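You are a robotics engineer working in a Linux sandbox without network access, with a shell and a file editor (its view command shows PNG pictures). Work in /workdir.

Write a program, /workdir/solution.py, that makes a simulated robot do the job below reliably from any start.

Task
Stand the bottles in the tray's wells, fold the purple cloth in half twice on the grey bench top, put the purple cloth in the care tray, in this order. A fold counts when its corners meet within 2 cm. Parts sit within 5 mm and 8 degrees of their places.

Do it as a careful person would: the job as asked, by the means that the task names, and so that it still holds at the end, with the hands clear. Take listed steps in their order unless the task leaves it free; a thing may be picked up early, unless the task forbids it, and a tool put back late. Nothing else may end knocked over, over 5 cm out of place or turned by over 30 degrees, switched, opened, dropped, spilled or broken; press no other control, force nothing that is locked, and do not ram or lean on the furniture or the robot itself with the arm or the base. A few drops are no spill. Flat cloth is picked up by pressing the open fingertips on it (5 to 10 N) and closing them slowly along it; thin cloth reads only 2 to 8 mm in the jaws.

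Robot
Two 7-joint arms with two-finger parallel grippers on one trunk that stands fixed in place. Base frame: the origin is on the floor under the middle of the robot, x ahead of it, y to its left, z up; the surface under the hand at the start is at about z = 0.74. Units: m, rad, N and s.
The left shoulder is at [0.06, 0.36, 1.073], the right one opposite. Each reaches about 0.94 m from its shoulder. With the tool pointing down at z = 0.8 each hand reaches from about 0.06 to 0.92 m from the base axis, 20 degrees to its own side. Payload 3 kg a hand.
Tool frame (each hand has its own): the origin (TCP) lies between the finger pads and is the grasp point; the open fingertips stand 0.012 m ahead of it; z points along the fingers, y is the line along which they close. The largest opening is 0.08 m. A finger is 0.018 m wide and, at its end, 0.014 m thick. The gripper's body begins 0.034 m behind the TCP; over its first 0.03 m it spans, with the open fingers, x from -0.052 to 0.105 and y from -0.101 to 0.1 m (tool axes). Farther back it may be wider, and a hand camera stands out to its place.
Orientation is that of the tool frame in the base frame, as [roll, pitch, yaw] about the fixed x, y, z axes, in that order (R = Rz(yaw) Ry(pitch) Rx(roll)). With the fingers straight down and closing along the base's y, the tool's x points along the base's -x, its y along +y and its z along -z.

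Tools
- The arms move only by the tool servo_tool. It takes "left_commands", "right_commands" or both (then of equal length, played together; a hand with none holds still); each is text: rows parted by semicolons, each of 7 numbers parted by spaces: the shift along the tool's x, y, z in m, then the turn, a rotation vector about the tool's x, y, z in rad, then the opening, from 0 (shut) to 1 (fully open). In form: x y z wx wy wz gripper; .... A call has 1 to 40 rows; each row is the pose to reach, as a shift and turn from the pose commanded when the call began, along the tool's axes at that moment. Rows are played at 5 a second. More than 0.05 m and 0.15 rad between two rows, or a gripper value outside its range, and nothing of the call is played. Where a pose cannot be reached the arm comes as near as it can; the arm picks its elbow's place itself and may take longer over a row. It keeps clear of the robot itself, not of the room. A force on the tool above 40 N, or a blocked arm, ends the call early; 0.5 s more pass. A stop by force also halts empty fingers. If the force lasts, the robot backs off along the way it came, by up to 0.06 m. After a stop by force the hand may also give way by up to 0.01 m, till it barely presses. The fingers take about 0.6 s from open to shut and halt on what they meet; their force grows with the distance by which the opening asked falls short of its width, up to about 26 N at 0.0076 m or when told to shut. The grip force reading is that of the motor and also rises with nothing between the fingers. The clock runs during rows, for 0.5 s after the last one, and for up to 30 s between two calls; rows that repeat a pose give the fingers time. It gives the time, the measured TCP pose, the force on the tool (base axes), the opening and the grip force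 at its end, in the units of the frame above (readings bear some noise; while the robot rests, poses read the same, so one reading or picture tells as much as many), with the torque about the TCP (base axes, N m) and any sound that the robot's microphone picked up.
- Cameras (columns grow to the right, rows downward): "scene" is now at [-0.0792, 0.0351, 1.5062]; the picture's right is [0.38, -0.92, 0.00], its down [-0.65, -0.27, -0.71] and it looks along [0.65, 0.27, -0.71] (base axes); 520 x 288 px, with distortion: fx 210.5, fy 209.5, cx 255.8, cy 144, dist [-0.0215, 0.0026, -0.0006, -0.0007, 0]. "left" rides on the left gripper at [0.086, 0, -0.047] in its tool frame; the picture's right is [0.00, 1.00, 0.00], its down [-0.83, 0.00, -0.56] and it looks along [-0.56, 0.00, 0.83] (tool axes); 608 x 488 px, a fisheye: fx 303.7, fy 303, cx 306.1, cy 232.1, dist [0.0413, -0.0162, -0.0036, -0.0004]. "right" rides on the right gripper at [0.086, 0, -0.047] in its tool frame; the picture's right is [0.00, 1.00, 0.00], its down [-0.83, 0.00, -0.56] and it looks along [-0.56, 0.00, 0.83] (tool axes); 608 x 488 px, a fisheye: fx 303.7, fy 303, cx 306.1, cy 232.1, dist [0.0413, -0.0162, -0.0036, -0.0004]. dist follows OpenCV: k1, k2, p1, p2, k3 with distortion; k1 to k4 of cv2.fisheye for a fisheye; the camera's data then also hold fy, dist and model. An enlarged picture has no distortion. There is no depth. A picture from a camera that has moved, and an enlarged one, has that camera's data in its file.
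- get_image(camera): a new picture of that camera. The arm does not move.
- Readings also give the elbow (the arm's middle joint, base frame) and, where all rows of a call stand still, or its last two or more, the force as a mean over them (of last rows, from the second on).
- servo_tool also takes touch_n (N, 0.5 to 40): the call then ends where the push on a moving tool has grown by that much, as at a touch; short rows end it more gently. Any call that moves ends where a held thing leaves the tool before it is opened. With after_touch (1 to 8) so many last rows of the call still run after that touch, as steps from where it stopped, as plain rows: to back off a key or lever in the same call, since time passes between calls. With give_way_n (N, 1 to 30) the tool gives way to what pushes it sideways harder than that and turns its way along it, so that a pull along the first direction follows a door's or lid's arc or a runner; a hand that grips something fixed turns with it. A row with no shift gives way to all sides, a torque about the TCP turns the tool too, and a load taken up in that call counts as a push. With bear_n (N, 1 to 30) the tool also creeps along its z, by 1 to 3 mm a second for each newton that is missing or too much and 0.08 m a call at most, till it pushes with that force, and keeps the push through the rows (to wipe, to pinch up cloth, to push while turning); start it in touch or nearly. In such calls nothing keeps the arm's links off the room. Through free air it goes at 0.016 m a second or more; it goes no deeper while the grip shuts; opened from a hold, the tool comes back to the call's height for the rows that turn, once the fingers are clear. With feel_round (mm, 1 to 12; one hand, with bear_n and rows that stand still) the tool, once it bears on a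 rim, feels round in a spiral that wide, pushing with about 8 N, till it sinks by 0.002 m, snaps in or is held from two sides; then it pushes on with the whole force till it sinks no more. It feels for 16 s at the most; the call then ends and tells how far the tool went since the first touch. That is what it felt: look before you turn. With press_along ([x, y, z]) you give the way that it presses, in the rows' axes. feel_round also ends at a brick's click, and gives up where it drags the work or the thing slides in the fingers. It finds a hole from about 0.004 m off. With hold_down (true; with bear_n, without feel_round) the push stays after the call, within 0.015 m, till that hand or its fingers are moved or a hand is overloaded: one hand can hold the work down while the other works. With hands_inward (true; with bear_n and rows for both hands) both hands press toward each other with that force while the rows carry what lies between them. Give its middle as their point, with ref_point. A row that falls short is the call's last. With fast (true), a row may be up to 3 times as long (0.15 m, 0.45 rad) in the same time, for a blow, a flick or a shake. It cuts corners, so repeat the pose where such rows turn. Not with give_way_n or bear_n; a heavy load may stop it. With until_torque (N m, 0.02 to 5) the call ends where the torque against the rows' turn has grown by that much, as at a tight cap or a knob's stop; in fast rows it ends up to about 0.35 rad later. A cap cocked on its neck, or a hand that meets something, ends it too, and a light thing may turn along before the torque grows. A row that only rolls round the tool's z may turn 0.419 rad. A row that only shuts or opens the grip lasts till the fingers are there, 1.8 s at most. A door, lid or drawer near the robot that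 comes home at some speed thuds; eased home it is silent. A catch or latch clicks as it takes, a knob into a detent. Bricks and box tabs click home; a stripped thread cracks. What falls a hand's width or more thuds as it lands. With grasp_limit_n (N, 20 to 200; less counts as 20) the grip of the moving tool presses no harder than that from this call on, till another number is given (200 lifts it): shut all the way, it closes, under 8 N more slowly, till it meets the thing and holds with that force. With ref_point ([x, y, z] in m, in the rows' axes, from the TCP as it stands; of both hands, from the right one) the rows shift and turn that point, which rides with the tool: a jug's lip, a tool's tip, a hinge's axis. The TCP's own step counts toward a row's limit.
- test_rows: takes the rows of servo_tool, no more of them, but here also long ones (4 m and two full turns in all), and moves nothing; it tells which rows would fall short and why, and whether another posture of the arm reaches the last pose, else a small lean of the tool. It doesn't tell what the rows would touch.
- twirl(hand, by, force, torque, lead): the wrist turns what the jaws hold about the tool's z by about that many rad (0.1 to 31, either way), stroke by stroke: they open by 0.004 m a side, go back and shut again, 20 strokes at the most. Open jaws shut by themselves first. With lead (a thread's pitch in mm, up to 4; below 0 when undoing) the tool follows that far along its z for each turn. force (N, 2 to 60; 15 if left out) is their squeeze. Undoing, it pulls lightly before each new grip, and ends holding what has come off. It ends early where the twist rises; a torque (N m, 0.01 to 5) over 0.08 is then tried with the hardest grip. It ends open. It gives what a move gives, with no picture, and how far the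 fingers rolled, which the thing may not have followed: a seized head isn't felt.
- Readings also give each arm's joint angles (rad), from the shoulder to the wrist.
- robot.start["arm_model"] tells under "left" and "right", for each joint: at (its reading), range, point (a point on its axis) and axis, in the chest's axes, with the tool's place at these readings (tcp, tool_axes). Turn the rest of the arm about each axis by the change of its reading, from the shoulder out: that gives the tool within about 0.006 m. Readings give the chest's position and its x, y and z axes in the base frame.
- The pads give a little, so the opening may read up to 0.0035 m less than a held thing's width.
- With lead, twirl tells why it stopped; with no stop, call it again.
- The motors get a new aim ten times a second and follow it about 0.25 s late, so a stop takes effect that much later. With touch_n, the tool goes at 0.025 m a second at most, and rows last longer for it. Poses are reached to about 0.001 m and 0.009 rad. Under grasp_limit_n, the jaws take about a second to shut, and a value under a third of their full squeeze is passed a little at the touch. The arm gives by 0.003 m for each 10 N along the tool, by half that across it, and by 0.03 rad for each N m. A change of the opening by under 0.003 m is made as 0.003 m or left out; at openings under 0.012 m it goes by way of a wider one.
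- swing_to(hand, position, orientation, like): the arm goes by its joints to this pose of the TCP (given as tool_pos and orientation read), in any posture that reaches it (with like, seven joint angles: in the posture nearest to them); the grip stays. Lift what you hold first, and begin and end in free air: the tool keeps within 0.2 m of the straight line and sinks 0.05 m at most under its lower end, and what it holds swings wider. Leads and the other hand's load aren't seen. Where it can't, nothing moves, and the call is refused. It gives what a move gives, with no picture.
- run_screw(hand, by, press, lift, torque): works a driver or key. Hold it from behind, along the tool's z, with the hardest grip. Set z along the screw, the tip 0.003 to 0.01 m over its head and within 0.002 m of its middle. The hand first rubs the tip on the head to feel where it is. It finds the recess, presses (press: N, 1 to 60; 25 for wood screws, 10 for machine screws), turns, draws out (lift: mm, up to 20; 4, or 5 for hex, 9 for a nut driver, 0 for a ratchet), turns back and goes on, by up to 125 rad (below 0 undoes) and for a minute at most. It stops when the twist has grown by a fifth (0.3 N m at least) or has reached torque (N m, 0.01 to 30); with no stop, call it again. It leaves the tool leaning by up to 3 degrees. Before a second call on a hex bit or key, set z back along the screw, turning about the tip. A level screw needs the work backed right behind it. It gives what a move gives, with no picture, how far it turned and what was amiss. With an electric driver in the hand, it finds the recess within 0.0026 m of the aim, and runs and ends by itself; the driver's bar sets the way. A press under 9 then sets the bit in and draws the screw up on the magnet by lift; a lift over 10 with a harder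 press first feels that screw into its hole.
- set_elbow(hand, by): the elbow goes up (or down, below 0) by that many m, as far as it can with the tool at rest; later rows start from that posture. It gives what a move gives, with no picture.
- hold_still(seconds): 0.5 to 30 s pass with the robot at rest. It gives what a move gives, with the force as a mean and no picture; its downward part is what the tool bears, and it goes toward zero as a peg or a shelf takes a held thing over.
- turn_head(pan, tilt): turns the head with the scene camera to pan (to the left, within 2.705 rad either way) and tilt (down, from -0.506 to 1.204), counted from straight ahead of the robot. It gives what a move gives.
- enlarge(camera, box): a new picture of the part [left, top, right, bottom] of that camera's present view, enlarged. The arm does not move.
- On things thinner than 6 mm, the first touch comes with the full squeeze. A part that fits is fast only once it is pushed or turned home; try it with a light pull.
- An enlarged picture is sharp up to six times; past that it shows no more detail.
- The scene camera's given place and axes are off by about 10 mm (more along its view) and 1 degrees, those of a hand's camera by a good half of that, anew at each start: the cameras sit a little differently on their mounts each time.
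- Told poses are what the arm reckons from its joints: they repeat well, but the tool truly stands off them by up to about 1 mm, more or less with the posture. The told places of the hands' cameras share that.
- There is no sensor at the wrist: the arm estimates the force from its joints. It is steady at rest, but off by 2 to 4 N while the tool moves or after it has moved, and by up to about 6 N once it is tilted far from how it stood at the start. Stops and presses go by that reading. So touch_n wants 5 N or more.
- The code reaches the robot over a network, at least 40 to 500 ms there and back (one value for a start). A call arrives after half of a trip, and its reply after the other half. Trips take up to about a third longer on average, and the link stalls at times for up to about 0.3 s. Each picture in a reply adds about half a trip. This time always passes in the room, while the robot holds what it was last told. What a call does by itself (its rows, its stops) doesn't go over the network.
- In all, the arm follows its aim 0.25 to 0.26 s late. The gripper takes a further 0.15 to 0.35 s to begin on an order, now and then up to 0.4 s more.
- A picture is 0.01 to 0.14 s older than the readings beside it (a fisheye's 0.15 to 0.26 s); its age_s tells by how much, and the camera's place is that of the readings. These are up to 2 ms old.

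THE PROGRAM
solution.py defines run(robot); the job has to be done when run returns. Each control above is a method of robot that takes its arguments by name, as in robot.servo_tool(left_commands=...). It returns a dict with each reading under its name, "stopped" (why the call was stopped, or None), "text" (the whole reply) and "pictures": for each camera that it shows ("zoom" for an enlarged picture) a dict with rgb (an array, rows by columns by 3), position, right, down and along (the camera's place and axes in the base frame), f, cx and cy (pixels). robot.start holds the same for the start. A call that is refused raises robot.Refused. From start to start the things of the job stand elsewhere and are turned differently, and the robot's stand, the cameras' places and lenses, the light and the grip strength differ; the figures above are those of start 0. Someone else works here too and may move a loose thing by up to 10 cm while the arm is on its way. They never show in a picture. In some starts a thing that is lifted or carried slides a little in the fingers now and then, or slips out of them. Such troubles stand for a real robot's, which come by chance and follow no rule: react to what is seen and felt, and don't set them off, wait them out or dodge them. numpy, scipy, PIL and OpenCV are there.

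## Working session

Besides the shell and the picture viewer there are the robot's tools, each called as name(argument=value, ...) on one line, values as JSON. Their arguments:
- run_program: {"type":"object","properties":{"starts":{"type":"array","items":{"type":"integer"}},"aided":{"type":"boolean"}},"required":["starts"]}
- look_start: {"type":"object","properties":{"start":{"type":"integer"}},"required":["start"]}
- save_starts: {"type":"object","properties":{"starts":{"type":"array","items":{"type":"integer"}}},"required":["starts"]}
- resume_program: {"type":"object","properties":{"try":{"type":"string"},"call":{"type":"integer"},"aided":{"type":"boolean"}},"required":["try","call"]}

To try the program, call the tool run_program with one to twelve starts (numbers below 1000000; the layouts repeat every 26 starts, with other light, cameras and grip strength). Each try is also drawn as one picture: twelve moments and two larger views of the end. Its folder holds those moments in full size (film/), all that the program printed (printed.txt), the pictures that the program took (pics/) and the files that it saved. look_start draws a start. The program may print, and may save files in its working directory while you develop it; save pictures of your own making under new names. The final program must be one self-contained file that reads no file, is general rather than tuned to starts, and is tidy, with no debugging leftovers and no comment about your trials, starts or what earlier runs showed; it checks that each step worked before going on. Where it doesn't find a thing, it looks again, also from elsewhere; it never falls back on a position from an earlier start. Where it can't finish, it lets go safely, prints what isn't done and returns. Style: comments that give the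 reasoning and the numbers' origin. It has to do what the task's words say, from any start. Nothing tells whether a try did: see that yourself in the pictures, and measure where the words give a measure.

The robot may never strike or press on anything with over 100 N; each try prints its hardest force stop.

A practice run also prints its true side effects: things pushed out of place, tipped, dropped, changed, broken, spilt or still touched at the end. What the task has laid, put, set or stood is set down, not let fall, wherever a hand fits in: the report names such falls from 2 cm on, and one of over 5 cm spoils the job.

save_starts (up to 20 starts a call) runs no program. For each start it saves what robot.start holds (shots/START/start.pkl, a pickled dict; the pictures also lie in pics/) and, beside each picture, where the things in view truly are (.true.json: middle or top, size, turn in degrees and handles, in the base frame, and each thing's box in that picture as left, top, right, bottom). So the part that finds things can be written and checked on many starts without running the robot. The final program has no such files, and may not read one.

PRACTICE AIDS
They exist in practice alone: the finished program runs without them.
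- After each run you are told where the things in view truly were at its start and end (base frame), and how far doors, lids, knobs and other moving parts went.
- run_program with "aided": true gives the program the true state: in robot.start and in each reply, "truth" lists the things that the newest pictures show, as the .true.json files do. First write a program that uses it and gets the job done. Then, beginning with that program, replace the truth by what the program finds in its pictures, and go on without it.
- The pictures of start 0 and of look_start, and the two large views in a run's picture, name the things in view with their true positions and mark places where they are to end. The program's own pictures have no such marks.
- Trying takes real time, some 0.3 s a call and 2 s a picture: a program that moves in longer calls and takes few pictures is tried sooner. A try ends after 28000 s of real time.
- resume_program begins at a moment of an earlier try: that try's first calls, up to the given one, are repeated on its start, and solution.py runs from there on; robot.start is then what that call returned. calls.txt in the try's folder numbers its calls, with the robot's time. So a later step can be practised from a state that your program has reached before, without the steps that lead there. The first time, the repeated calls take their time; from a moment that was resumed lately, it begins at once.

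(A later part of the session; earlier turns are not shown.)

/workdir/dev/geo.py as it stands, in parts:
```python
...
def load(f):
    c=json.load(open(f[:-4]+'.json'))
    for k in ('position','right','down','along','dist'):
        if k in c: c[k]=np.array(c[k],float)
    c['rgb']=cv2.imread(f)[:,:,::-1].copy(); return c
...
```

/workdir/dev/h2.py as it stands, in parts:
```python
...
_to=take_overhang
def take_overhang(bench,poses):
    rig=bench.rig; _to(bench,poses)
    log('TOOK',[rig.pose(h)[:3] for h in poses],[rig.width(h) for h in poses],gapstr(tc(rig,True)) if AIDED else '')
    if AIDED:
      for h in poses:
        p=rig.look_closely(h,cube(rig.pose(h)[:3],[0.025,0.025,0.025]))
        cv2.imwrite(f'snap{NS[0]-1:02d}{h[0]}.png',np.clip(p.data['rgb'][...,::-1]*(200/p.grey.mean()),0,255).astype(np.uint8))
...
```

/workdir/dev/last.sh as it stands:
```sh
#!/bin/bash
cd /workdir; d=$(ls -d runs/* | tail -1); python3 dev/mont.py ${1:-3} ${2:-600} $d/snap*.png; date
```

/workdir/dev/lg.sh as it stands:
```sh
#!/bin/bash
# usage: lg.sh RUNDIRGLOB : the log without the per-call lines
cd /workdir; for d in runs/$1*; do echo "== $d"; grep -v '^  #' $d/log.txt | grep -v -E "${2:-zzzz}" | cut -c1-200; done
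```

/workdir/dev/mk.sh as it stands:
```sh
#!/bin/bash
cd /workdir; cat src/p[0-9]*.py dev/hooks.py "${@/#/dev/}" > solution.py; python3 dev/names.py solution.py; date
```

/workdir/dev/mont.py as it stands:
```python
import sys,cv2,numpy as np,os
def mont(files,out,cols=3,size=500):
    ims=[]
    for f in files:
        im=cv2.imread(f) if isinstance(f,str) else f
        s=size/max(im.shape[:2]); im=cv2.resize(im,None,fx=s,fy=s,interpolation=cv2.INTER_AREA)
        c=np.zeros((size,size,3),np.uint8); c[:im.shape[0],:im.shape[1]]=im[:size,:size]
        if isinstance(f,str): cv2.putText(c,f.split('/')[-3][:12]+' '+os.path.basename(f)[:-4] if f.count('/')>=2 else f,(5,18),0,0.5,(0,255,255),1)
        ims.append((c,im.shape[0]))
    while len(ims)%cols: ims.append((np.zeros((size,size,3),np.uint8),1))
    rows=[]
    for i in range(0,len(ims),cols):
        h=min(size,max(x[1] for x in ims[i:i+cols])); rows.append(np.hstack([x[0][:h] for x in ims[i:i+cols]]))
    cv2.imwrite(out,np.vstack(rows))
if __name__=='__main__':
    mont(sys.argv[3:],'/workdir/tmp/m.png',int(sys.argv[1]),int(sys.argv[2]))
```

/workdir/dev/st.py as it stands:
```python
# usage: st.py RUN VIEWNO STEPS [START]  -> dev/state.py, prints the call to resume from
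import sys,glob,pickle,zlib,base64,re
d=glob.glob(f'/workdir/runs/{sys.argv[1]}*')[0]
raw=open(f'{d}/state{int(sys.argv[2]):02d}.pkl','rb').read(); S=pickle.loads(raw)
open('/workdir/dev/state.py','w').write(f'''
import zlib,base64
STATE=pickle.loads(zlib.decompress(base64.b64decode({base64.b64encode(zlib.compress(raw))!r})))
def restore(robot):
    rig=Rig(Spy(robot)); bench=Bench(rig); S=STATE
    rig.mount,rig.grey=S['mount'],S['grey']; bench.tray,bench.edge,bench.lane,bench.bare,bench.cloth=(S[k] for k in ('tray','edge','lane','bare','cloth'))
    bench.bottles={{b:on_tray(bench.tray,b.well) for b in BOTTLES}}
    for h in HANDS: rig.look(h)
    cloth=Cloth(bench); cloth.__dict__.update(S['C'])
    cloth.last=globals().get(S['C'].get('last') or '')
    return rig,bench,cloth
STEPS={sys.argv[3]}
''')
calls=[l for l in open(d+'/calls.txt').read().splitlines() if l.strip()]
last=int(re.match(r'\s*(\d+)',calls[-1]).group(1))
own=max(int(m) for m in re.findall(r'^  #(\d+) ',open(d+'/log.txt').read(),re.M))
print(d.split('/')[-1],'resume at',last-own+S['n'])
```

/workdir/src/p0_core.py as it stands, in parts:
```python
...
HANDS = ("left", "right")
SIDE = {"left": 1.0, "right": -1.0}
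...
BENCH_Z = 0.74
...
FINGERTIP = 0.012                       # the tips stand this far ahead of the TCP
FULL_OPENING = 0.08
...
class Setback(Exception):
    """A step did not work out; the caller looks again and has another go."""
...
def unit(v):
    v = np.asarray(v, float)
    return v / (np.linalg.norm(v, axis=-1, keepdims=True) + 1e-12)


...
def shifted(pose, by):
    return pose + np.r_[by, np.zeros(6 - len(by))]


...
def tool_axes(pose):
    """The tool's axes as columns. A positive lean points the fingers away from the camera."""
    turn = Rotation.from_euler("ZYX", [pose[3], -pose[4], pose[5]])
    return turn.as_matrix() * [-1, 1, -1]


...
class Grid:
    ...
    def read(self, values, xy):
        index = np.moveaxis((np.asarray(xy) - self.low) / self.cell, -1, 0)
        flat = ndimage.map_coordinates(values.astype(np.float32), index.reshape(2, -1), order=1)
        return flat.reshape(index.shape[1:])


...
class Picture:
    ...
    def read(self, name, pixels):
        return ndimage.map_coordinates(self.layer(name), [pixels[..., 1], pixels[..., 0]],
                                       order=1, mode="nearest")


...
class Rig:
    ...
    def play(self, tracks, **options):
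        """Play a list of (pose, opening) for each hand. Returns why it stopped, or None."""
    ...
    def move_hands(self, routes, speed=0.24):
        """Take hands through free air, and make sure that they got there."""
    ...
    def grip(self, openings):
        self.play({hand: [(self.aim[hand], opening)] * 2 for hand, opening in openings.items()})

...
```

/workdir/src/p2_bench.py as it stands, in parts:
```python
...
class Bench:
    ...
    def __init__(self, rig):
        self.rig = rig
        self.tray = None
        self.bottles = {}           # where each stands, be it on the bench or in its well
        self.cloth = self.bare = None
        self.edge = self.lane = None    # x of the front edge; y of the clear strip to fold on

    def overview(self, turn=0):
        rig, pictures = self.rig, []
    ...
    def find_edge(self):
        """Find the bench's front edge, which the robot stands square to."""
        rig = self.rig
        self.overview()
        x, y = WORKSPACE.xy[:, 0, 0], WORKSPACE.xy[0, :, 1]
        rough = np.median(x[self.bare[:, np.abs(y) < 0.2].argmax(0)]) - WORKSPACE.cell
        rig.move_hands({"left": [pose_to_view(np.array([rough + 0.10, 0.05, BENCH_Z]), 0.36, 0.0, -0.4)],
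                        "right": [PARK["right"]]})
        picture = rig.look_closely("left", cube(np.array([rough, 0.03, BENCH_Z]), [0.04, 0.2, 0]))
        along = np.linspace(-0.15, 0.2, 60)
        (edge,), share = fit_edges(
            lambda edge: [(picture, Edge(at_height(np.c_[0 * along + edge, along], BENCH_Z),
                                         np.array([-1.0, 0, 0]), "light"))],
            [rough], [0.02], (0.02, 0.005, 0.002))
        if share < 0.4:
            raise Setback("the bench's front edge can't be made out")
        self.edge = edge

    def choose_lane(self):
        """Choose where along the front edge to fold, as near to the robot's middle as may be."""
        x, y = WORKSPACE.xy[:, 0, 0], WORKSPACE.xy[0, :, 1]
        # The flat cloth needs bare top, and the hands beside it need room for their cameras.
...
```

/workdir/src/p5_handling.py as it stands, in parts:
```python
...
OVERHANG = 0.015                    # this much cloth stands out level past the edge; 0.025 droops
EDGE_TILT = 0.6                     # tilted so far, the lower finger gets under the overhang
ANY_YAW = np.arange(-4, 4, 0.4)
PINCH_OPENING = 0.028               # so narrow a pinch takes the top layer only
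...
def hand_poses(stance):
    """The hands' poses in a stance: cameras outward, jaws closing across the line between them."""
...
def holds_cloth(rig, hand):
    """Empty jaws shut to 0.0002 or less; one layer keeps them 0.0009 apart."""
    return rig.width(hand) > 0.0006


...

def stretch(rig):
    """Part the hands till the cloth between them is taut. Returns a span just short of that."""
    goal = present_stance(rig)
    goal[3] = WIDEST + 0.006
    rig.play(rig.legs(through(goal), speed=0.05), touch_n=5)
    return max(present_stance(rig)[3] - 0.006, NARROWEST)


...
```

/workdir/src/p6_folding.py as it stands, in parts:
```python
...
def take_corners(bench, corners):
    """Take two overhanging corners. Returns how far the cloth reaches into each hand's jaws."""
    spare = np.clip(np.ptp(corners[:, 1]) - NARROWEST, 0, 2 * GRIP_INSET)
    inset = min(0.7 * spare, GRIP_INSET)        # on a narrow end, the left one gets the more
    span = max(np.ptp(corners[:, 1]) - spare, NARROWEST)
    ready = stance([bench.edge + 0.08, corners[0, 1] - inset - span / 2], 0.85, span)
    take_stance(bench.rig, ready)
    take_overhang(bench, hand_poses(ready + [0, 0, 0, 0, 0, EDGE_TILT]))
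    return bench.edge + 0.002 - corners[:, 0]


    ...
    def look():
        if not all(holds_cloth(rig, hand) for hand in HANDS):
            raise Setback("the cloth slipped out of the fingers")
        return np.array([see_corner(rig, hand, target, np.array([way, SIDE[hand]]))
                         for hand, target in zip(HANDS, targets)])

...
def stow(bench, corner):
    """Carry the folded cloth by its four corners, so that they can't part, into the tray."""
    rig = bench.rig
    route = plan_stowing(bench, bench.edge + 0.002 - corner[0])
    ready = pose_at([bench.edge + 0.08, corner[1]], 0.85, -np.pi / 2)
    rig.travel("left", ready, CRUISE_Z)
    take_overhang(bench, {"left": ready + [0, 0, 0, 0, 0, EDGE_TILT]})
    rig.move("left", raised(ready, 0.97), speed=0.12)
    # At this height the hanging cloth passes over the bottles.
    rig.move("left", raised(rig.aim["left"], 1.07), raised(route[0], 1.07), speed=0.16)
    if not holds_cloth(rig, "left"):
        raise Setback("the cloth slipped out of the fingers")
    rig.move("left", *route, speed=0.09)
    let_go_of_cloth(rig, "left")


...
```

```bash
cd /workdir && python3 - <<'EOF'
import re
p='src/p5_handling.py'; s=open(p).read()
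s=s.replace("""EDGE_TILT = 0.6                     # tilted so far, the lower finger gets under the overhang
""","")
a=s.index('def take_overhang'); b=s.index('def stretch')
s=s[:a]+'''def take_overhang(bench, ready):
    """Take cloth that overhangs the bench's edge by its two faces, which leaves it unmarked.

    From these poses over the cloth the hands tilt. The lower finger goes down in front of the
    cloth, in under it and up to the edge; it stays there while the upper one shuts on it.
    """
    rig, tilt = bench.rig, bench.tilt
    poses = {hand: np.r_[pose[:5], SIDE[hand] * tilt] for hand, pose in ready.items()}
    closing = np.array([np.cos(tilt), 0, np.sin(tilt)])
    under = -0.62 * FULL_OPENING * closing[2]       # the upper finger stays 1.5 cm over the top

    def lower_tip_at(pose, ahead, up, opening=FULL_OPENING):
        tips = [bench.edge + ahead, pose[1], BENCH_Z + up] + opening / 2 * closing
        return np.r_[tips - FINGERTIP * tool_axes(pose)[:, 2], pose[3:]]

    def along(*places):
        return {hand: [lower_tip_at(pose, *place) for place in places] for hand, pose in poses.items()}

    def withdraw():
        rig.move_hands({hand: [shifted(rig.aim[hand], [0.01, 0, 0.05]), pose]
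                        for hand, pose in ready.items()}, speed=0.12)

    rig.opening.update({hand: FULL_OPENING for hand in poses})
    try:
        rig.move_hands(along((-0.034, 0.02)), speed=0.16)
        rig.move_hands(along((-0.034, under), (-0.003, under), (-0.002, 0.004)), speed=0.06)
    except Setback:
        bench.tilt = max(tilt - 0.05, 0.4)
        withdraw()
        raise
    # The jaws lag behind their order by about a row more than the arm does.
    openings = np.r_[np.linspace(FULL_OPENING, 0, 11), 0, 0]
    stopped = rig.play({hand: [(lower_tip_at(pose, -0.002, 0.004, before), opening)
                               for before, opening in zip(openings, openings[1:])]
                        for hand, pose in poses.items()})
    rig.grip({hand: 0.0 for hand in poses})
    if stopped or not all(holds_cloth(rig, hand) for hand in poses):
        rig.grip({hand: 0.015 for hand in poses})
        rig.move_hands(along((-0.03, 0.005, 0.015)), speed=0.1)
        withdraw()
        raise Setback("the fingers missed the overhanging cloth")
    rig.move_hands({hand: [shifted(rig.aim[hand], [0, 0, 0.02])] for hand in poses}, speed=0.1)


'''+s[b:]
open(p,'w').write(s)
p='src/p6_folding.py'; s=open(p).read()
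s=s.replace("take_overhang(bench, hand_poses(ready + [0, 0, 0, 0, 0, EDGE_TILT]))","take_overhang(bench, hand_poses(ready))")
s=s.replace("""take_overhang(bench, {"left": ready + [0, 0, 0, 0, 0, EDGE_TILT]})""","""take_overhang(bench, {"left": ready})""")
open(p,'w').write(s)
p='src/p2_bench.py'; s=open(p).read()
s=s.replace("""        self.edge = self.lane = None    # x of the front edge; y of the clear strip to fold on
""","""        self.edge = self.lane = None    # x of the front edge; y of the clear strip to fold on
        self.tilt = None            # of a hand that reaches under cloth at that edge
""")
s=s.replace("""        self.edge = edge

""","""        self.edge = edge
        # At 0.6 rad a finger gets well under. Nearer than 0.35, the wrist can't bend back so far.
        self.tilt = np.interp(edge, (0.30, 0.35), (0.5, 0.6))

""")
open(p,'w').write(s)
p='dev/st.py'; s=open(p).read()
s=s.replace("    for h in HANDS: rig.look(h)\n","    for h in HANDS: rig.look(h)\n    bench.tilt=np.interp(bench.edge,(0.30,0.35),(0.5,0.6))\n")
open(p,'w').write(s)
EOF
python3 dev/st.py 053_start2 7 8; dev/mk.sh h2.py state.py e8.py
```

```text
053_start2 resume at 206
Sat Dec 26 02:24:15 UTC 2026
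```

resume_program(try="053_start2", call=206, aided=true)

```text
start 2: the program ran to its end; ended at 530 s after 72 calls; force stops 0; side effects: none; picture: runs/054_start2/film.png
truly, at the start (base frame, m): care tray middle [0.577, 0.421, 0.755], turned -127.0 degrees; polish bottle middle [0.745, 0.028, 0.795], turned 178.0 degrees; cleaner bottle middle [0.469, 0.166, 0.789], turned -61.0 degrees; oil bottle middle [0.515, -0.054, 0.783], turned 144.0 degrees; purple cloth middle [0.554, 0.091, 0.754], its own corners [[0.443, 0.091, 0.741], [0.485, 0.016, 0.741], [0.594, 0.081, 0.743], [0.6, 0.169, 0.741]], 27% lying open; grey bench top top [0.649, -0.467, 0.74], turned -90.0 degrees; tray top [0.555, 0.438, 0.745], turned -127.0 degrees; red plug middle [0.431, -0.225, 0.746], turned -90.0 degrees; red lead middle [0.531, -0.245, 0.743]; red plug middle [0.431, -0.265, 0.746], turned -90.0 degrees; yellow plug middle [0.431, -0.31, 0.746], turned -90.0 degrees; yellow lead middle [0.53, -0.33, 0.743]; yellow plug middle [0.431, -0.35, 0.746], turned -90.0 degrees; tape tray middle [0.17, 0.624, 0.757], turned 0.0 degrees
truly, at the end (base frame, m): care tray middle [0.577, 0.421, 0.755], turned -127.0 degrees; polish bottle middle [0.706, 0.408, 0.8], turned -174.0 degrees; cleaner bottle middle [0.663, 0.351, 0.794], turned -48.0 degrees; oil bottle middle [0.622, 0.296, 0.788], turned 145.0 degrees; purple cloth middle [0.556, 0.438, 0.749], its own corners [[0.458, 0.428, 0.749], [0.461, 0.422, 0.753], [0.457, 0.423, 0.75], [0.465, 0.426, 0.749]], 26% lying open; tray top [0.555, 0.438, 0.745], turned -127.0 degrees; orange plug middle [0.43, -0.46, 0.746], turned -180.0 degrees; orange plug middle [0.39, -0.46, 0.746],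 turned -180.0 degrees; yellow plug middle [0.431, -0.35, 0.746], turned -90.0 degrees; modular synthesizer middle [0.57, -0.535, 0.772], turned -90.0 degrees; orange lead middle [0.41, -0.56, 0.743]; yellow plug middle [0.431, -0.31, 0.746], turned -90.0 degrees; yellow lead middle [0.53, -0.33, 0.743]; red plug middle [0.431, -0.265, 0.746], turned -90.0 degrees; red plug middle [0.431, -0.225, 0.746], turned -90.0 degrees; red lead middle [0.531, -0.245, 0.743]
```

```bash
cd /workdir && dev/lg.sh 054 'spot_|stands_in|fit_|plan_c|CARRY|see_corner|MID|^ \['; grep -E '^  #' runs/054*/log.txt | grep -v -E 'enlarge|get_image' | cut -c1-170 | head -60; dev/last.sh 4 360
```

```text
== runs/054_start2
VIEW v0 #5 f1 t=393 area 0.52 rect 149 x 303 fill 0.97 [[289,56,5],[291,57,0],[582,64,5],[573,60,3]] gaps 5 291 10 284 293 282
SHORT #7 left hand out of reach, approached as far as the arm can: row 3 (row 3: the arm would meet the other arm; short by 0.018 m and 0.087 rad) [ 1.07  0.22 -0.2   2.79  0.   -0.16 -0.67]
SHORT #9 left hand out of reach, approached as far as the arm can: row 5 (row 5: joint 6 at its end (1 is at the shoulder); short by 0.005 m and 0.0 rad) [ 1.87  0.76 -0.66  2.8   0.06 -0.58 -0.15]
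SHORT #12 left hand out of reach, approached as far as the arm can: row 3 (row 3: joint 6 at its end (1 is at the shoulder); short by 0.009 m and 0.0 rad) [ 1.84  0.76 -0.66  2.78  0.04 -0.57 -0.16]
TOOK [([0.293, 0.04 , 0.774]), ([ 0.293, -0.082,  0.774])] [0.0022, 0.0022] [[289,55,38],[291,56,33],[572,60,5],[563,57,3]] gaps 5 282 10 276 285 274
take_corners ([[ 0.285  0.058] [ 0.284 -0.088]]) -> [0.017 0.018]
LETGO [([0.551, 0.043, 0.766]), ([ 0.55 , -0.079,  0.764])] [0.0024, 0.0022] [[552,59,30],[551,61,26],[572,60,5],[565,56,3]] gaps 5 30 8 30 32 27
fold_strip ([[ 0.285  0.058] [ 0.284 -0.088] [ 0.58  -0.082] [ 0.581  0.064]]) -> None
VIEW v1 #39 f2 t=451 area 0.27 rect 154 x 155 fill 0.95 [[578,61,2],[573,62,9],[573,61,3],[566,57,3]] gaps 9 6 8 13 5 10
shove ([ 0.511 -0.007], [ 0.393 -0.012], 2.3119, -0.7411) -> None
VIEW v2 #46 f2 t=472 area 0.27 rect 153 x 155 fill 0.97 [[300,-8,2],[303,-13,9],[304,-12,3],[312,-15,2]] gaps 9 6 9 14 6 12
shove ([ 0.397 -0.011], [ 0.373 -0.012], 0.0333, 1.5375) -> None
VIEW v3 #54 f2 t=486 area 0.27 rect 154 x 155 fill 0.96 [[275,-14,0],[277,-20,8],[279,-18,1],[286,-21,1]] gaps 10 8 8 13 6 11
TOOK [([ 0.292, -0.017,  0.773])] [0.0032] [[282,-14,50],[284,-19,51],[286,-17,43],[289,-21,39]] gaps 5 8 6 15 9 13
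LETGO [([0.493, 0.43 , 0.788])] [0.0032] [[484,433,66],[487,428,67],[488,430,58],[491,427,54]] gaps 6 9 6 15 9 14
stow ([ 0.274 -0.018]) -> None
VIEW v4 #72 f2 t=529 area 0.28 rect 155 x 155 fill 0.97 [[458,428,9],[461,422,13],[457,423,10],[465,426,9]] gaps 8 5 9 7 5 7
  #3 t=393.4 l p=[0.4547, -0.0112, 1.0316] F=[-1.1, -0.3, -1.3] w=0.0797 q=[0.6, 0.1, 0.1, 2.0, 0.2, 1.2, 0.6]   
  #3 t=393.4 r p=[0.4201, -0.4502, 1.0996] F=[0.5, 0.3, 1.1] w=0.0797 q=[0.1, -0.6, -0.3, 2.5, -0.2, 1.2, -0.1]   
  #6 t=399.8 l p=[0.38, 0.0384, 0.8497] F=[-0.9, 1.3, 0.9] w=0.0797 q=[0.3, 0.2, 0.5, 2.6, 0.3, 0.2, -1.1]   
  #6 t=399.8 r p=[0.3805, -0.0798, 0.8497] F=[1.2, -0.1, 0.5] w=0.0797 q=[0.9, 0.1, -0.2, 2.7, 0.6, 0.3, -1.4]   
  #7 t=404.4 l p=[0.3422, 0.0394, 0.8225] F=[-0.5, 0.3, -0.2] w=0.0797 q=[1.1, 0.2, -0.2, 2.8, 0.0, -0.2, -0.7]   
  #7 t=404.4 r p=[0.3285, -0.0813, 0.8129] F=[0.4, 2.1, 0.7] w=0.0797 q=[0.2, 0.2, 0.4, 2.6, -2.1, 0.1, 1.2]   
  #8 t=405.9 l p=[0.2958, 0.0401, 0.7897] F=[0.2, -0.4, 0.3] w=0.0797 q=[1.7, 0.5, -0.5, 2.8, 0.4, -0.5, -0.6]   
  #8 t=405.9 r p=[0.2953, -0.0824, 0.7894] F=[1.5, 0.6, 0.6] w=0.0797 q=[0.2, 0.3, 0.6, 2.7, -2.3, 0.4, 1.5]   
  #9 t=407.6 l p=[0.2959, 0.0402, 0.75] F=[-0.6, 0.1, 0.6] w=0.0797 q=[1.9, 0.8, -0.7, 2.8, 0.1, -0.6, -0.2]   
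  #9 t=407.6 r p=[0.295, -0.0823, 0.7449] F=[2.3, 2.2, 0.7] w=0.0797 q=[0.2, 0.4, 0.6, 2.7, -2.4, 0.6, 1.5]   
  #10 set_elbow t=408.6 left [1.869, 0.754, -0.66, 2.8, 0.061, -0.581, -0.155]
  #11 set_elbow t=409.9 right [0.456, 0.4, 0.361, 2.649, -2.396, 0.515, 1.611]
  #12 t=411.1 l p=[0.3021, 0.0397, 0.7473] F=[-2.5, 0.4, -0.2] w=0.0797 q=[1.8, 0.8, -0.7, 2.8, 0.0, -0.6, -0.2]   
  #12 t=411.1 r p=[0.3115, -0.0821, 0.7458] F=[1.6, 0.8, 1.6] w=0.0797 q=[0.4, 0.4, 0.3, 2.6, -2.4, 0.5, 1.6]   
  #13 set_elbow t=412.1 left [1.843, 0.763, -0.658, 2.786, 0.044, -0.576, -0.161]
  #14 t=414.6 l p=[0.3273, 0.0401, 0.7733] F=[-0.3, 1.9, -1.1] w=0.0797 q=[1.8, 0.7, -0.7, 2.8, 0.1, -0.5, -0.3]   
  #14 t=414.6 r p=[0.3279, -0.0815, 0.774] F=[0.3, 0.9, 0.2] w=0.0797 q=[0.4, 0.3, 0.3, 2.6, -2.4, 0.4, 1.5]   
  #15 t=418.1 l p=[0.2936, 0.0396, 0.7582] F=[3.7, 0.1, 9.9] w=0.0024 q=[1.9, 0.7, -0.7, 2.8, 0.1, -0.6, -0.2]   
  #15 t=418.1 r p=[0.2928, -0.082, 0.7552] F=[2.3, 0.6, 5.2] w=0.0022 q=[0.5, 0.4, 0.4, 2.7, -2.4, 0.5, 1.6]   
  #16 t=419.2 l p=[0.2935, 0.0396, 0.7582] F=[3.7, 0.1, 9.8] w=0.0024 q=[1.9, 0.7, -0.7, 2.8, 0.1, -0.6, -0.2]   
  #16 t=419.2 r p=[0.2928, -0.0819, 0.7553] F=[2.2, 0.6, 5.1] w=0.0022 q=[0.5, 0.4, 0.4, 2.7, -2.4, 0.5, 1.6]   
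  #17 t=420.5 l p=[0.2926, 0.04, 0.7738] F=[0.7, 1.2, -2.6] w=0.0022 q=[1.9, 0.7, -0.7, 2.8, 0.1, -0.5, -0.3]   
  #17 t=420.5 r p=[0.2928, -0.0817, 0.7744] F=[1.3, 0.5, -0.5] w=0.0022 q=[0.4, 0.3, 0.4, 2.7, -2.3, 0.4, 1.6]   
  #21 t=424.4 l p=[0.4272, 0.0434, 0.8812] F=[-2.8, 0.9, -1.9] w=0.0022 q=[0.9, 0.1, -0.2, 2.6, -0.0, 0.1, -0.8]   
  #21 t=424.4 r p=[0.4277, -0.0781, 0.8801] F=[-0.1, 1.2, 1.3] w=0.0022 q=[0.0, 0.1, 0.5, 2.7, -0.4, 0.1, -0.6]   
  #22 set_elbow t=425.4 right [0.028, 0.094, 0.541, 2.697, -0.421, 0.059, -0.567]
  #26 t=429.3 l p=[0.5376, 0.0437, 0.7865] F=[-1.8, 0.8, 0.6] w=0.0024 q=[0.4, 0.5, 0.1, 2.2, 0.3, 0.3, -1.3]   
  #26 t=429.3 r p=[0.5361, -0.0794, 0.7848] F=[0.5, 0.5, 0.4] w=0.0022 q=[-0.1, 0.6, 0.5, 2.2, -0.5, 0.3, -0.8]   
  #30 t=431.8 l p=[0.5509, 0.0435, 0.7661] F=[-0.6, 0.8, 2.3] w=0.0024 q=[0.4, 0.6, 0.2, 2.1, 0.3, 0.3, -1.3]   
  #30 t=431.8 r p=[0.5501, -0.0791, 0.7645] F=[0.1, -1.4, 3.6] w=0.0022 q=[-0.1, 0.7, 0.5, 2.2, -0.5, 0.3, -0.8]   
  #32 t=438.0 l p=[0.5508, 0.0434, 0.7661] F=[-0.7, 0.3, 0.5] w=0.0403 q=[0.4, 0.6, 0.1, 2.1, 0.2, 0.3, -1.3]   
  #32 t=438.0 r p=[0.5501, -0.079, 0.7636] F=[1.1, -0.6, 0.8] w=0.0401 q=[-0.1, 0.7, 0.5, 2.2, -0.5, 0.3, -0.8]   
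  #33 t=439.9 l p=[0.5502, 0.043, 0.8458] F=[-0.6, -0.6, -1.8] w=0.0403 q=[0.4, 0.4, 0.1, 2.2, 0.2, 0.5, -1.2]   
  #33 t=439.9 r p=[0.55, -0.0794, 0.8442] F=[0.5, 1.2, 0.7] w=0.0401 q=[-0.2, 0.5, 0.7, 2.2, -0.3, 0.5, -0.9]   
  #34 t=444.8 l p=[0.6209, 0.4196, 1.0505] F=[-1.2, 0.0, -0.1] w=0.0403 q=[0.1, 0.3, -0.3, 1.7, 0.0, 1.5, -0.1]   
  #36 t=449.7 l p=[0.4748, -0.0132, 1.0288] F=[-1.1, 2.7, -0.9] w=0.0403 q=[0.6, 0.2, 0.1, 1.9, 0.1, 1.3, 0.6]   
  #36 t=449.7 r p=[0.4208, -0.4492, 1.1016] F=[1.2, 0.2, -0.1] w=0.0401 q=[-0.9, -0.7, 0.5, 2.5, 0.3, 1.2, -0.5]   
  #37 set_elbow t=451.1 right [-0.546, -0.597, 0.272, 2.545, 0.159, 1.176, -0.382]
  #40 t=458.7 l p=[0.5119, -0.005, 0.7679] F=[-1.7, -0.1, -0.3] w=0.0801 q=[0.5, 0.6, 0.2, 2.1, -0.2, 0.5, -1.5]   
  #41 t=461.9 l p=[0.512, -0.0051, 0.7547] F=[-1.1, 2.3, 1.4] w=0.0801 q=[0.5, 0.7, 0.2, 2.1, -0.2, 0.4, -1.5] {'touch_n': 5} stopped in row 12 (left hand): the force on 
  #42 t=468.6 l p=[0.3944, -0.0118, 0.7543] F=[1.3, 0.4, 3.6] w=0.0799 q=[1.1, 0.5, -0.2, 2.3, 0.4, 0.3, 0.6] {'bear_n': 4}  
  #43 t=470.1 l p=[0.3935, -0.0121, 0.7982] F=[-0.7, 1.4, -0.7] w=0.0801 q=[1.2, 0.4, -0.3, 2.4, 0.3, 0.4, 0.6]   
  #44 t=472.5 l p=[0.4697, -0.014, 1.0308] F=[-1.6, -0.5, -1.1] w=0.0801 q=[1.1, 0.2, -0.4, 1.9, 0.2, 1.3, 0.6]   
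  #44 t=472.5 r p=[0.4214, -0.4482, 1.1016] F=[1.2, -0.2, -0.9] w=0.0401 q=[-0.5, -0.6, 0.3, 2.5, 0.1, 1.2, -0.4]   
  #47 t=476.1 l p=[0.3978, -0.0097, 0.7674] F=[-2.1, 1.4, -0.1] w=0.0801 q=[1.1, 0.5, -0.3, 2.3, 0.4, 0.3, 0.6]   
  #48 t=479.1 l p=[0.3987, -0.0096, 0.7551] F=[-1.2, 1.7, 1.1] w=0.0801 q=[1.1, 0.5, -0.2, 2.3, 0.4, 0.3, 0.5] {'touch_n': 5} stopped in row 12 (left hand): the force on 
  #49 t=480.6 l p=[0.3728, -0.0126, 0.7545] F=[0.8, 0.6, 3.1] w=0.0801 q=[1.2, 0.5, -0.2, 2.4, 0.4, 0.3, 0.6] {'bear_n': 4}  
  #50 t=482.1 l p=[0.3725, -0.0126, 0.7983] F=[-1.4, 1.5, -2.2] w=0.0801 q=[1.2, 0.4, -0.3, 2.4, 0.3, 0.4, 0.7]   
  #51 t=484.8 l p=[0.4707, -0.0128, 1.0313] F=[-2.0, 1.0, -1.9] w=0.0801 q=[1.1, 0.2, -0.5, 1.9, 0.3, 1.3, 0.6]   
  #51 t=484.8 r p=[0.4214, -0.4482, 1.1016] F=[1.2, -1.7, -0.9] w=0.0401 q=[-0.5, -0.6, 0.3, 2.5, 0.1, 1.2, -0.4]   
  #52 set_elbow t=485.8 left [1.134, 0.194, -0.476, 1.918, 0.251, 1.271, 0.562]
  #55 t=491.0 l p=[0.3805, -0.0174, 0.8483] F=[-1.2, 1.8, 1.1] w=0.0801 q=[1.2, 0.3, -0.3, 2.4, 0.2, 0.5, -0.8]   
  #56 t=492.9 l p=[0.2954, -0.0182, 0.788] F=[-0.1, 1.4, 2.0] w=0.0801 q=[2.1, 0.6, -1.0, 2.6, -0.3, -0.0, 0.1]   
  #57 t=496.4 l p=[0.3278, -0.0177, 0.7722] F=[-1.4, 1.3, -2.3] w=0.0801 q=[2.0, 0.7, -0.9, 2.6, -0.3, -0.1, 0.1]   
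  #58 t=499.9 l p=[0.2932, -0.018, 0.7551] F=[3.2, 1.8, 8.3] w=0.0034 q=[2.1, 0.7, -0.9, 2.6, -0.3, -0.1, 0.1]   
  #59 t=501.0 l p=[0.2932, -0.018, 0.7551] F=[3.2, 1.6, 8.2] w=0.0034 q=[2.1, 0.7, -0.9, 2.6, -0.3, -0.1, 0.1]   
  #60 t=502.3 l p=[0.2925, -0.0173, 0.7726] F=[-1.7, -0.1, -2.7] w=0.0032 q=[2.1, 0.7, -0.9, 2.6, -0.3, -0.1, 0.1]   
  #63 t=506.2 l p=[0.3794, -0.0186, 0.969] F=[-1.8, 0.2, -1.9] w=0.0032 q=[1.6, -0.0, -0.8, 2.4, -0.0, 0.8, -0.7]   
  #64 t=512.6 l p=[0.6625, 0.4528, 1.0727] F=[-1.8, 0.3, -0.3] w=0.0032 q=[1.9, -0.5, -1.9, 1.8, -0.5, 1.2, -1.3]   
  #65 t=518.9 l p=[0.4934, 0.4296, 0.7879] F=[1.1, 0.3, -0.5] w=0.0032 q=[1.9, -0.6, -2.3, 2.5, -2.3, 0.3, 0.2]   
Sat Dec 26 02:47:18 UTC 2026
```

```bash
cd /workdir && cat dev/load.py | head -30; cat > dev/ik.py <<'EOF'
exec(open('/workdir/dev/load.py').read())
S=pickle.load(open('/workdir/shots/2/start.pkl','rb')); M=S['arm_model']; CH=np.array([0,0,1.073])
def fk(hand,q):
    m=M[hand]; R=np.eye(3); t=np.zeros(3); pts=[]
    for a,p,at,qi in zip(m['axis'],m['point'],m['at'],q):
        a=unit(a); p=np.array(p); pts.append(R@p+t+CH)
        Ri=Rotation.from_rotvec(a*(qi-at)).as_matrix()
        t=R@(p-Ri@p)+t; R=R@Ri
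    return R@m['tcp']+t+CH,R@np.array(m['tool_axes']).T,pts
def ik(hand,pose,q0,q3=None):
    A=tool_axes(pose)
    def r(q):
        p,R,_=fk(hand,q)
        return np.r_[p-pose[:3],0.3*Rotation.from_matrix(R.T@A).as_rotvec(),0.3*(q[0]-q3) if q3 is not None else 0,1e-4*(q-q0)]
    s=least_squares(r,q0); return s.x,np.abs(s.fun[:7]).max()
if __name__=='__main__':
    np.set_printoptions(precision=2,suppress=True,linewidth=200)
    p,R,pts=fk('left',[1.87,0.76,-0.66,2.8,0.06,-0.58,-0.15]); print(p,pts[3],pts[4])
    p,R,pts=fk('right',[0.456,0.4,0.361,2.649,-2.396,0.515,1.611]); print(p,pts[3],pts[4])
    for tilt in (0.6,0.5,0.4):
      for name,q0 in (('plain',[1.87,0.76,-0.66,2.8,0.06,-0.58,-0.15]),('flip',[-0.456,0.4,-0.361,2.649,2.396,0.515,-3.1])):
        pose=np.array([0.296,0.04,0.745,-np.pi/2,0.2,tilt]); print(tilt,name)
        q=np.array(q0)
        for q1 in ((1.9,1.6,1.3,1.0,0.7,0.4) if name=='plain' else (0.0,0.3,0.6,0.9,1.2,1.5)):
            q,e=ik('left',pose,q,q1); print('  ',q,'%.4f'%e,'elbow',fk('left',q)[2][3],'wrist',fk('left',q)[2][4])
EOF
python3 dev/ik.py
```

```text
import glob,json,pickle,time,sys,os
src=''.join(open(f).read() for f in sorted(glob.glob('/workdir/src/p[0-9]*.py')))
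exec(src)
np.set_printoptions(suppress=True,linewidth=200,precision=4)
def loadpic(f,camera,mount=np.zeros(6),grey=None):
    c=json.load(open(f[:-4]+'.json'))
    for k in ('position','right','down','along','dist'):
        if k in c: c[k]=np.array(c[k],float)
    c['rgb']=cv2.imread(f)[:,:,::-1].copy()
    return Picture(c,camera,mount,bench_grey(c) if grey is None else grey)
def draw(pic,edges,im=None):
    im=pic.data['rgb'][...,::-1].copy() if im is None else im
    for e in edges:
        for u in pic.project(e.points): cv2.circle(im,(int(round(u[0]*8)),int(round(u[1]*8))),8,(0,255,0),-1,cv2.LINE_AA,3)
    return im
sys.path.insert(0,"/workdir/dev"); from mont import mont
def truth_of(s):
    T={}
    for g in glob.glob(f'/workdir/shots/{s}/pics/*.true.json'):
        for t in json.load(open(g))['things']: T.setdefault(t['name'],t)
    return T
[0.3  0.04 0.75] [0.03 0.09 1.26] [0.18 0.16 0.9 ]
[ 0.3  -0.08  0.75] [ 0.22 -0.25  1.33] [ 0.27 -0.12  0.97]
0.6 plain
   [ 1.9   0.81 -0.57  2.77  0.34 -0.6  -0.28] 0.0000 elbow [0.01 0.08 1.24] wrist [0.16 0.15 0.88]
   [ 1.6   0.74 -0.26  2.73  0.64 -0.69 -0.66] 0.0000 elbow [0.07 0.09 1.25] wrist [0.13 0.14 0.87]
   [ 1.3   0.72  0.02  2.69  0.79 -0.8  -0.91] 0.0000 elbow [0.13 0.1  1.26] wrist [0.12 0.12 0.86]
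   [ 1.    0.76  0.28  2.65  0.87 -0.93 -1.12] 0.0000 elbow [0.19 0.12 1.25] wrist [0.11 0.1  0.86]
   [ 0.7   0.87  0.54  2.61  0.9  -1.1  -1.32] 0.0000 elbow [0.25 0.14 1.22] wrist [0.11 0.09 0.86]
   [ 0.4   1.08  0.77  2.56  0.87 -1.32 -1.56] 0.0000 elbow [0.32 0.19 1.17] wrist [0.11 0.07 0.86]
0.6 flip
   [-0.   -2.69 -0.92  4.47  5.53  1.03 -6.79] 0.0000 elbow [-0.12  0.43  0.81] wrist [0.14 0.14 0.87]
   [ 0.3  -2.82 -0.71  4.46  5.64  1.11 -6.7 ] 0.0000 elbow [-0.08  0.46  0.79] wrist [0.15 0.15 0.88]
   [ 0.6  -2.88 -0.47  4.45  5.7   1.16 -6.65] 0.0000 elbow [-0.05  0.48  0.79] wrist [0.15 0.15 0.88]
   [ 0.9  -2.91 -0.2   4.45  5.76  1.19 -6.61] 0.0000 elbow [-0.02  0.49  0.78] wrist [0.16 0.15 0.88]
   [ 1.2  -2.91  0.06  4.44  5.8   1.21 -6.57] 0.0000 elbow [0.   0.5  0.78] wrist [0.16 0.15 0.88]
   [ 1.5  -2.9   0.33  4.44  5.85  1.23 -6.53] 0.0000 elbow [0.02 0.51 0.78] wrist [0.16 0.15 0.88]
0.5 plain
   [ 1.9   0.79 -0.7   2.79 -0.02 -0.58 -0.07] 0.0000 elbow [0.02 0.09 1.25] wrist [0.19 0.16 0.9 ]
   [ 1.6   0.68 -0.35  2.77  0.4  -0.61 -0.53] 0.0000 elbow [0.08 0.1  1.27] wrist [0.16 0.15 0.89]
   [ 1.3   0.66 -0.05  2.73  0.64 -0.69 -0.84] 0.0000 elbow [0.13 0.11 1.27] wrist [0.14 0.13 0.88]
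   [ 1.    0.69  0.24  2.69  0.79 -0.8  -1.08] 0.0000 elbow [0.19 0.13 1.27] wrist [0.13 0.11 0.88]
   [ 0.7   0.78  0.51  2.65  0.87 -0.94 -1.3 ] 0.0000 elbow [0.24 0.15 1.25] wrist [0.12 0.09 0.88]
   [ 0.4   0.97  0.77  2.6   0.9  -1.14 -1.55] 0.0000 elbow [0.31 0.19 1.2 ] wrist [0.12 0.07 0.88]
0.5 flip
   [-0.   -2.76 -0.94  4.45  5.68  1.14 -6.85] 0.0000 elbow [-0.1   0.43  0.8 ] wrist [0.16 0.14 0.89]
   [ 0.3  -2.87 -0.71  4.45  5.78  1.2  -6.77] 0.0000 elbow [-0.06  0.45  0.79] wrist [0.16 0.15 0.89]
   [ 0.6  -2.92 -0.45  4.44  5.84  1.23 -6.72] 0.0000 elbow [-0.04  0.47  0.78] wrist [0.16 0.15 0.89]
   [ 0.9  -2.94 -0.17  4.44  5.89  1.25 -6.69] 0.0000 elbow [-0.02  0.48  0.78] wrist [0.17 0.15 0.89]
   [ 1.2  -2.94  0.1   4.44  5.93  1.26 -6.66] 0.0000 elbow [0.   0.49 0.78] wrist [0.17 0.15 0.89]
   [ 1.5  -2.93  0.37  4.43  5.97  1.28 -6.62] 0.0000 elbow [0.02 0.5  0.78] wrist [0.17 0.15 0.89]
0.4 plain
   [ 1.9   0.81 -0.85  2.76 -0.43 -0.59  0.2 ] 0.0000 elbow [0.03 0.09 1.25] wrist [0.23 0.16 0.92]
   [ 1.6   0.64 -0.47  2.79  0.08 -0.55 -0.35] 0.0000 elbow [0.09 0.11 1.28] wrist [0.19 0.16 0.9 ]
   [ 1.3   0.6  -0.13  2.76  0.43 -0.58 -0.73] 0.0000 elbow [0.14 0.13 1.29] wrist [0.16 0.14 0.9 ]
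   [ 1.    0.61  0.19  2.72  0.67 -0.66 -1.02] 0.0000 elbow [0.18 0.14 1.28] wrist [0.15 0.12 0.89]
   [ 0.7   0.69  0.48  2.68  0.83 -0.77 -1.28] 0.0000 elbow [0.23 0.16 1.27] wrist [0.14 0.1  0.89]
   [ 0.4   0.86  0.75  2.63  0.92 -0.95 -1.54] 0.0000 elbow [0.29 0.2  1.23] wrist [0.13 0.07 0.9 ]
0.4 flip
   [-0.   -2.84 -0.94  4.44  5.84  1.26 -6.89] 0.0000 elbow [-0.08  0.43  0.79] wrist [0.17 0.14 0.9 ]
   [ 0.3  -2.93 -0.69  4.44  5.92  1.29 -6.83] 0.0000 elbow [-0.05  0.45  0.78] wrist [0.17 0.15 0.9 ]
   [ 0.6  -2.96 -0.42  4.44  5.97  1.31 -6.79] 0.0000 elbow [-0.03  0.46  0.78] wrist [0.18 0.15 0.9 ]
   [ 0.9  -2.98 -0.14  4.44  6.01  1.32 -6.76] 0.0000 elbow [-0.01  0.47  0.77] wrist [0.18 0.15 0.9 ]
   [ 1.2  -2.98  0.14  4.43  6.04  1.33 -6.73] 0.0000 elbow [0.   0.48 0.77] wrist [0.18 0.15 0.9 ]
   [ 1.5  -2.97  0.42  4.43  6.08  1.34 -6.7 ] 0.0000 elbow [0.02 0.49 0.78] wrist [0.18 0.15 0.9 ]
```

```bash
cd /workdir && cat > dev/ik2.py <<'EOF'
__name__='x'; exec(open('/workdir/dev/ik.py').read())
np.set_printoptions(precision=2,suppress=True,linewidth=200)
def best(pose,q0):
    out=[];q=np.array(q0)
    for q1 in np.arange(2.2,0.2,-0.15):
        q,e=ik('left',pose,q,q1)
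        if e<1e-4: out.append(q)
    return max(out,key=lambda q:q[5])
for E in (0.30,0.35,0.40,0.45):
  for y in (0.0,0.04,0.08,0.12):
    row=[]
    for tilt,lean in ((0.6,0.2),(0.5,0.2),(0.6,0.1),(0.6,0.0)):
        q=best(np.array([E+0.02,y,0.745,-np.pi/2,lean,tilt]),[1.87,0.76,-0.66,2.8,0.06,-0.58,-0.15]); row.append('%.2f(q1 %.1f)'%(q[5],q[0]))
    print(E,y,row)
q=np.array([0.456,0.4,0.361,2.649,-2.396,0.515,1.611])
for q1 in (0.0,0.3,0.6,0.9,1.2,1.5):
    q,e=ik('left',np.array([0.3,0.04,0.745,-np.pi/2,0.2,0.6]),q,q1); print('  ',q,'%.4f'%e,'elbow',fk('left',q)[2][3],'wrist',fk('left',q)[2][4])
EOF
python3 dev/ik2.py; for s in 0 3 17; do echo $s; grep LANE runs/053_start$s/log.txt; grep -B12 '^TOOK' runs/053_start$s/log.txt | grep -E '^  #.* p=' | cut -c1-150 | awk '{print}' | grep -E ', 0\.7[0-9]+\] F' | awk 'NR%3==1'; done
```

```text
0.3 0.0 ['-0.49(q1 2.1)', '-0.48(q1 1.9)', '-0.34(q1 2.1)', '0.86(q1 0.3)']
0.3 0.04 ['-0.60(q1 2.1)', '-0.58(q1 1.8)', '-0.45(q1 2.1)', '-0.31(q1 2.1)']
0.3 0.08 ['-0.72(q1 1.9)', '-0.70(q1 1.8)', '-0.58(q1 2.1)', '-0.42(q1 2.1)']
0.3 0.12 ['-0.86(q1 1.9)', '-0.83(q1 1.6)', '-0.71(q1 1.9)', '-0.56(q1 2.1)']
0.35 0.0 ['-0.51(q1 1.8)', '-0.47(q1 1.6)', '-0.37(q1 1.9)', '0.78(q1 0.3)']
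0.35 0.04 ['-0.62(q1 1.8)', '-0.57(q1 1.6)', '-0.48(q1 1.9)', '-0.34(q1 1.9)']
0.35 0.08 ['-0.73(q1 1.8)', '-0.68(q1 1.5)', '-0.59(q1 1.8)', '-0.45(q1 1.9)']
0.35 0.12 ['-0.85(q1 1.6)', '-0.79(q1 1.3)', '-0.71(q1 1.8)', '-0.57(q1 1.8)']
0.4 0.0 ['-0.50(q1 1.6)', '-1.66(q1 1.9)', '-0.38(q1 1.8)', '0.70(q1 0.3)']
0.4 0.04 ['-1.67(q1 2.1)', '-1.64(q1 2.1)', '-1.65(q1 2.1)', '-0.34(q1 1.8)']
0.4 0.08 ['-0.71(q1 1.5)', '-1.77(q1 2.1)', '-0.58(q1 1.6)', '-1.74(q1 2.1)']
0.4 0.12 ['-0.81(q1 1.3)', '-0.72(q1 1.0)', '-0.69(q1 1.5)', '-0.56(q1 1.6)']
0.45 0.0 ['-1.43(q1 1.9)', '-1.57(q1 1.8)', '-0.36(q1 1.5)', '-1.32(q1 1.9)']
0.45 0.04 ['-1.54(q1 1.9)', '-1.64(q1 1.8)', '-1.50(q1 1.9)', '-1.46(q1 1.9)']
0.45 0.08 ['-1.62(q1 1.9)', '-1.70(q1 1.8)', '-1.60(q1 1.9)', '-0.43(q1 1.5)']
0.45 0.12 ['-1.69(q1 1.9)', '-1.76(q1 1.8)', '-1.69(q1 1.9)', '-1.67(q1 1.9)']
   [ 0.    0.64  0.85  2.63 -2.26  0.88  1.34] 0.0000 elbow [0.29 0.3  1.29] wrist [0.25 0.1  0.96]
   [ 0.3   0.5   0.6   2.61 -2.25  0.73  1.47] 0.0000 elbow [0.25 0.25 1.32] wrist [0.26 0.09 0.96]
   [ 0.6   0.44  0.34  2.59 -2.25  0.62  1.58] 0.0000 elbow [0.21 0.22 1.33] wrist [0.26 0.08 0.96]
   [ 0.9   0.42  0.07  2.57 -2.26  0.53  1.68] 0.0000 elbow [0.18 0.2  1.33] wrist [0.26 0.07 0.96]
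   [ 1.2   0.43 -0.2   2.54 -2.29  0.45  1.79] 0.0000 elbow [0.15 0.17 1.33] wrist [0.25 0.06 0.96]
   [ 1.5   0.49 -0.47  2.51 -2.35  0.35  1.95] 0.0000 elbow [0.11 0.15 1.32] wrist [0.25 0.05 0.96]
0
LANE 0.3504878633095087 0.08000000000000052 [0.67  0.455 1.658]
  #143 t=301.9 l p=[0.3428, 0.2046, 0.7912] F=[-0.7, -2.6, -1.5] w=0.0795 q=[2.4, 1.1, -1.0, 2.8, 2.5, 0.4, -2.4]   
  #144 t=305.7 r p=[0.3746, -0.0422, 0.7739] F=[-0.7, 0.1, 0.0] w=0.0795 q=[1.2, 0.4, -0.4, 2.5, -1.9, 0.3, 1.2]   
  #146 t=310.2 l p=[0.3418, 0.2057, 0.7543] F=[1.5, -2.6, 3.5] w=0.0018 q=[2.4, 1.2, -0.9, 2.7, 2.6, 0.4, -2.4]   
  #147 t=311.6 r p=[0.341, -0.0427, 0.7714] F=[-1.1, -0.9, 0.3] w=0.0018 q=[1.2, 0.4, -0.3, 2.5, -1.9, 0.4, 1.2]   
  #188 t=398.1 l p=[0.3736, 0.135, 0.7744] F=[-1.7, -3.1, -1.1] w=0.0798 q=[-0.6, 0.6, 1.0, 2.7, -2.5, 0.8, 1.1]   
  #189 t=401.7 r p=[0.3442, 0.013, 0.7546] F=[0.2, -0.7, 2.9] w=0.0021 q=[1.8, 0.8, -0.6, 2.6, 0.3, -0.5, -0.3]   
  #191 t=404.2 l p=[0.3411, 0.1345, 0.772] F=[0.1, -1.8, -2.4] w=0.0022 q=[-0.6, 0.6, 1.1, 2.8, -2.5, 0.8, 1.1]   
  #230 t=478.2 l p=[0.3737, 0.0807, 0.7748] F=[-0.5, -0.9, -1.8] w=0.08 q=[1.3, 0.4, -0.5, 2.5, -2.1, 0.3, 1.3]   
  #233 t=484.2 l p=[0.3411, 0.0807, 0.7728] F=[-0.5, -3.2, -0.4] w=0.0032 q=[1.3, 0.4, -0.5, 2.6, -2.0, 0.3, 1.3]   
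3
LANE 0.3517326660496181 -0.02799999999999958 [0.747 0.312 1.521]
  #207 t=378.9 l p=[0.3435, 0.0938, 0.7917] F=[2.0, 0.8, 1.0] w=0.0796 q=[1.3, 0.3, -0.5, 2.6, -2.0, 0.3, 1.2]   
  #208 t=382.5 r p=[0.3753, -0.1502, 0.7765] F=[0.1, -1.3, 0.3] w=0.0801 q=[0.6, 0.3, 0.0, 2.7, -2.3, 0.4, 1.3]   
  #210 t=386.8 l p=[0.343, 0.094, 0.7541] F=[3.6, 1.1, 5.7] w=0.002 q=[1.3, 0.4, -0.4, 2.6, -2.1, 0.4, 1.4]   
  #211 t=388.0 r p=[0.3426, -0.1498, 0.7742] F=[0.7, -1.8, 2.1] w=0.0019 q=[0.6, 0.3, 0.1, 2.7, -2.2, 0.5, 1.3]   
  #253 t=466.3 l p=[0.3757, 0.025, 0.7754] F=[2.6, -0.6, 1.3] w=0.0797 q=[1.8, 0.8, -0.8, 2.7, 0.0, -0.5, -0.2]   
  #254 t=469.9 r p=[0.3426, -0.0978, 0.7541] F=[0.5, -2.3, 0.9] w=0.002 q=[-0.4, 0.7, 1.0, 2.7, -2.4, 0.9, 1.2]   
  #256 t=472.0 l p=[0.3425, 0.025, 0.7722] F=[0.8, 0.0, 2.5] w=0.0022 q=[1.9, 0.8, -0.8, 2.7, 0.1, -0.5, -0.2]   
  #294 t=538.6 l p=[0.3759, -0.0282, 0.775] F=[2.6, 0.6, 2.6] w=0.0801 q=[1.9, 0.8, -1.0, 2.5, -0.7, -0.1, 0.3]   
  #297 t=544.2 l p=[0.3422, -0.0277, 0.7715] F=[2.4, 0.0, -0.6] w=0.0032 q=[2.0, 0.8, -1.0, 2.5, -0.6, -0.1, 0.4]   
17
LANE 0.4514133902982505 0.08400000000000052 [0.727 0.613 3.318]
  #199 t=380.1 l p=[0.4449, 0.2051, 0.7921] F=[-1.7, -1.0, 0.4] w=0.08 q=[-0.6, 0.4, 0.8, 2.6, -2.4, 0.6, 0.9]   
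  #200 t=383.7 r p=[0.4754, -0.0431, 0.7738] F=[1.4, -1.3, -3.8] w=0.08 q=[1.3, 0.6, -0.7, 2.2, -1.9, 0.1, 1.2]   
  #202 t=388.1 l p=[0.4445, 0.204, 0.7561] F=[-0.6, -0.6, 6.7] w=0.0022 q=[-0.5, 0.6, 0.8, 2.6, -2.4, 0.7, 0.9]   
  #203 t=389.3 r p=[0.4422, -0.0433, 0.7712] F=[1.3, 0.0, -3.7] w=0.0019 q=[1.3, 0.6, -0.6, 2.3, -2.0, 0.1, 1.2]   
  #244 t=465.5 l p=[0.4755, 0.1274, 0.7768] F=[-1.3, -1.5, -0.2] w=0.08 q=[-0.6, 0.7, 0.9, 2.5, -2.4, 0.6, 0.9]   
  #245 t=468.9 r p=[0.4423, 0.0049, 0.7547] F=[2.2, 0.8, 1.9] w=0.0022 q=[1.3, 0.8, -0.4, 2.4, 0.4, -0.5, -0.8]   
  #247 t=471.1 l p=[0.4422, 0.1273, 0.7736] F=[-2.3, -2.3, -1.1] w=0.0022 q=[-0.6, 0.7, 1.0, 2.6, -2.5, 0.7, 0.9]   
  #286 t=538.8 l p=[0.4758, 0.0839, 0.7749] F=[-1.9, -0.2, -0.3] w=0.08 q=[1.7, 1.0, -1.1, 2.5, -0.8, -0.5, 0.3]   
  #289 t=544.2 l p=[0.4424, 0.0835, 0.7725] F=[-1.6, -0.9, -0.5] w=0.0032 q=[1.8, 1.0, -1.1, 2.6, -0.8, -0.5, 0.3]   
```

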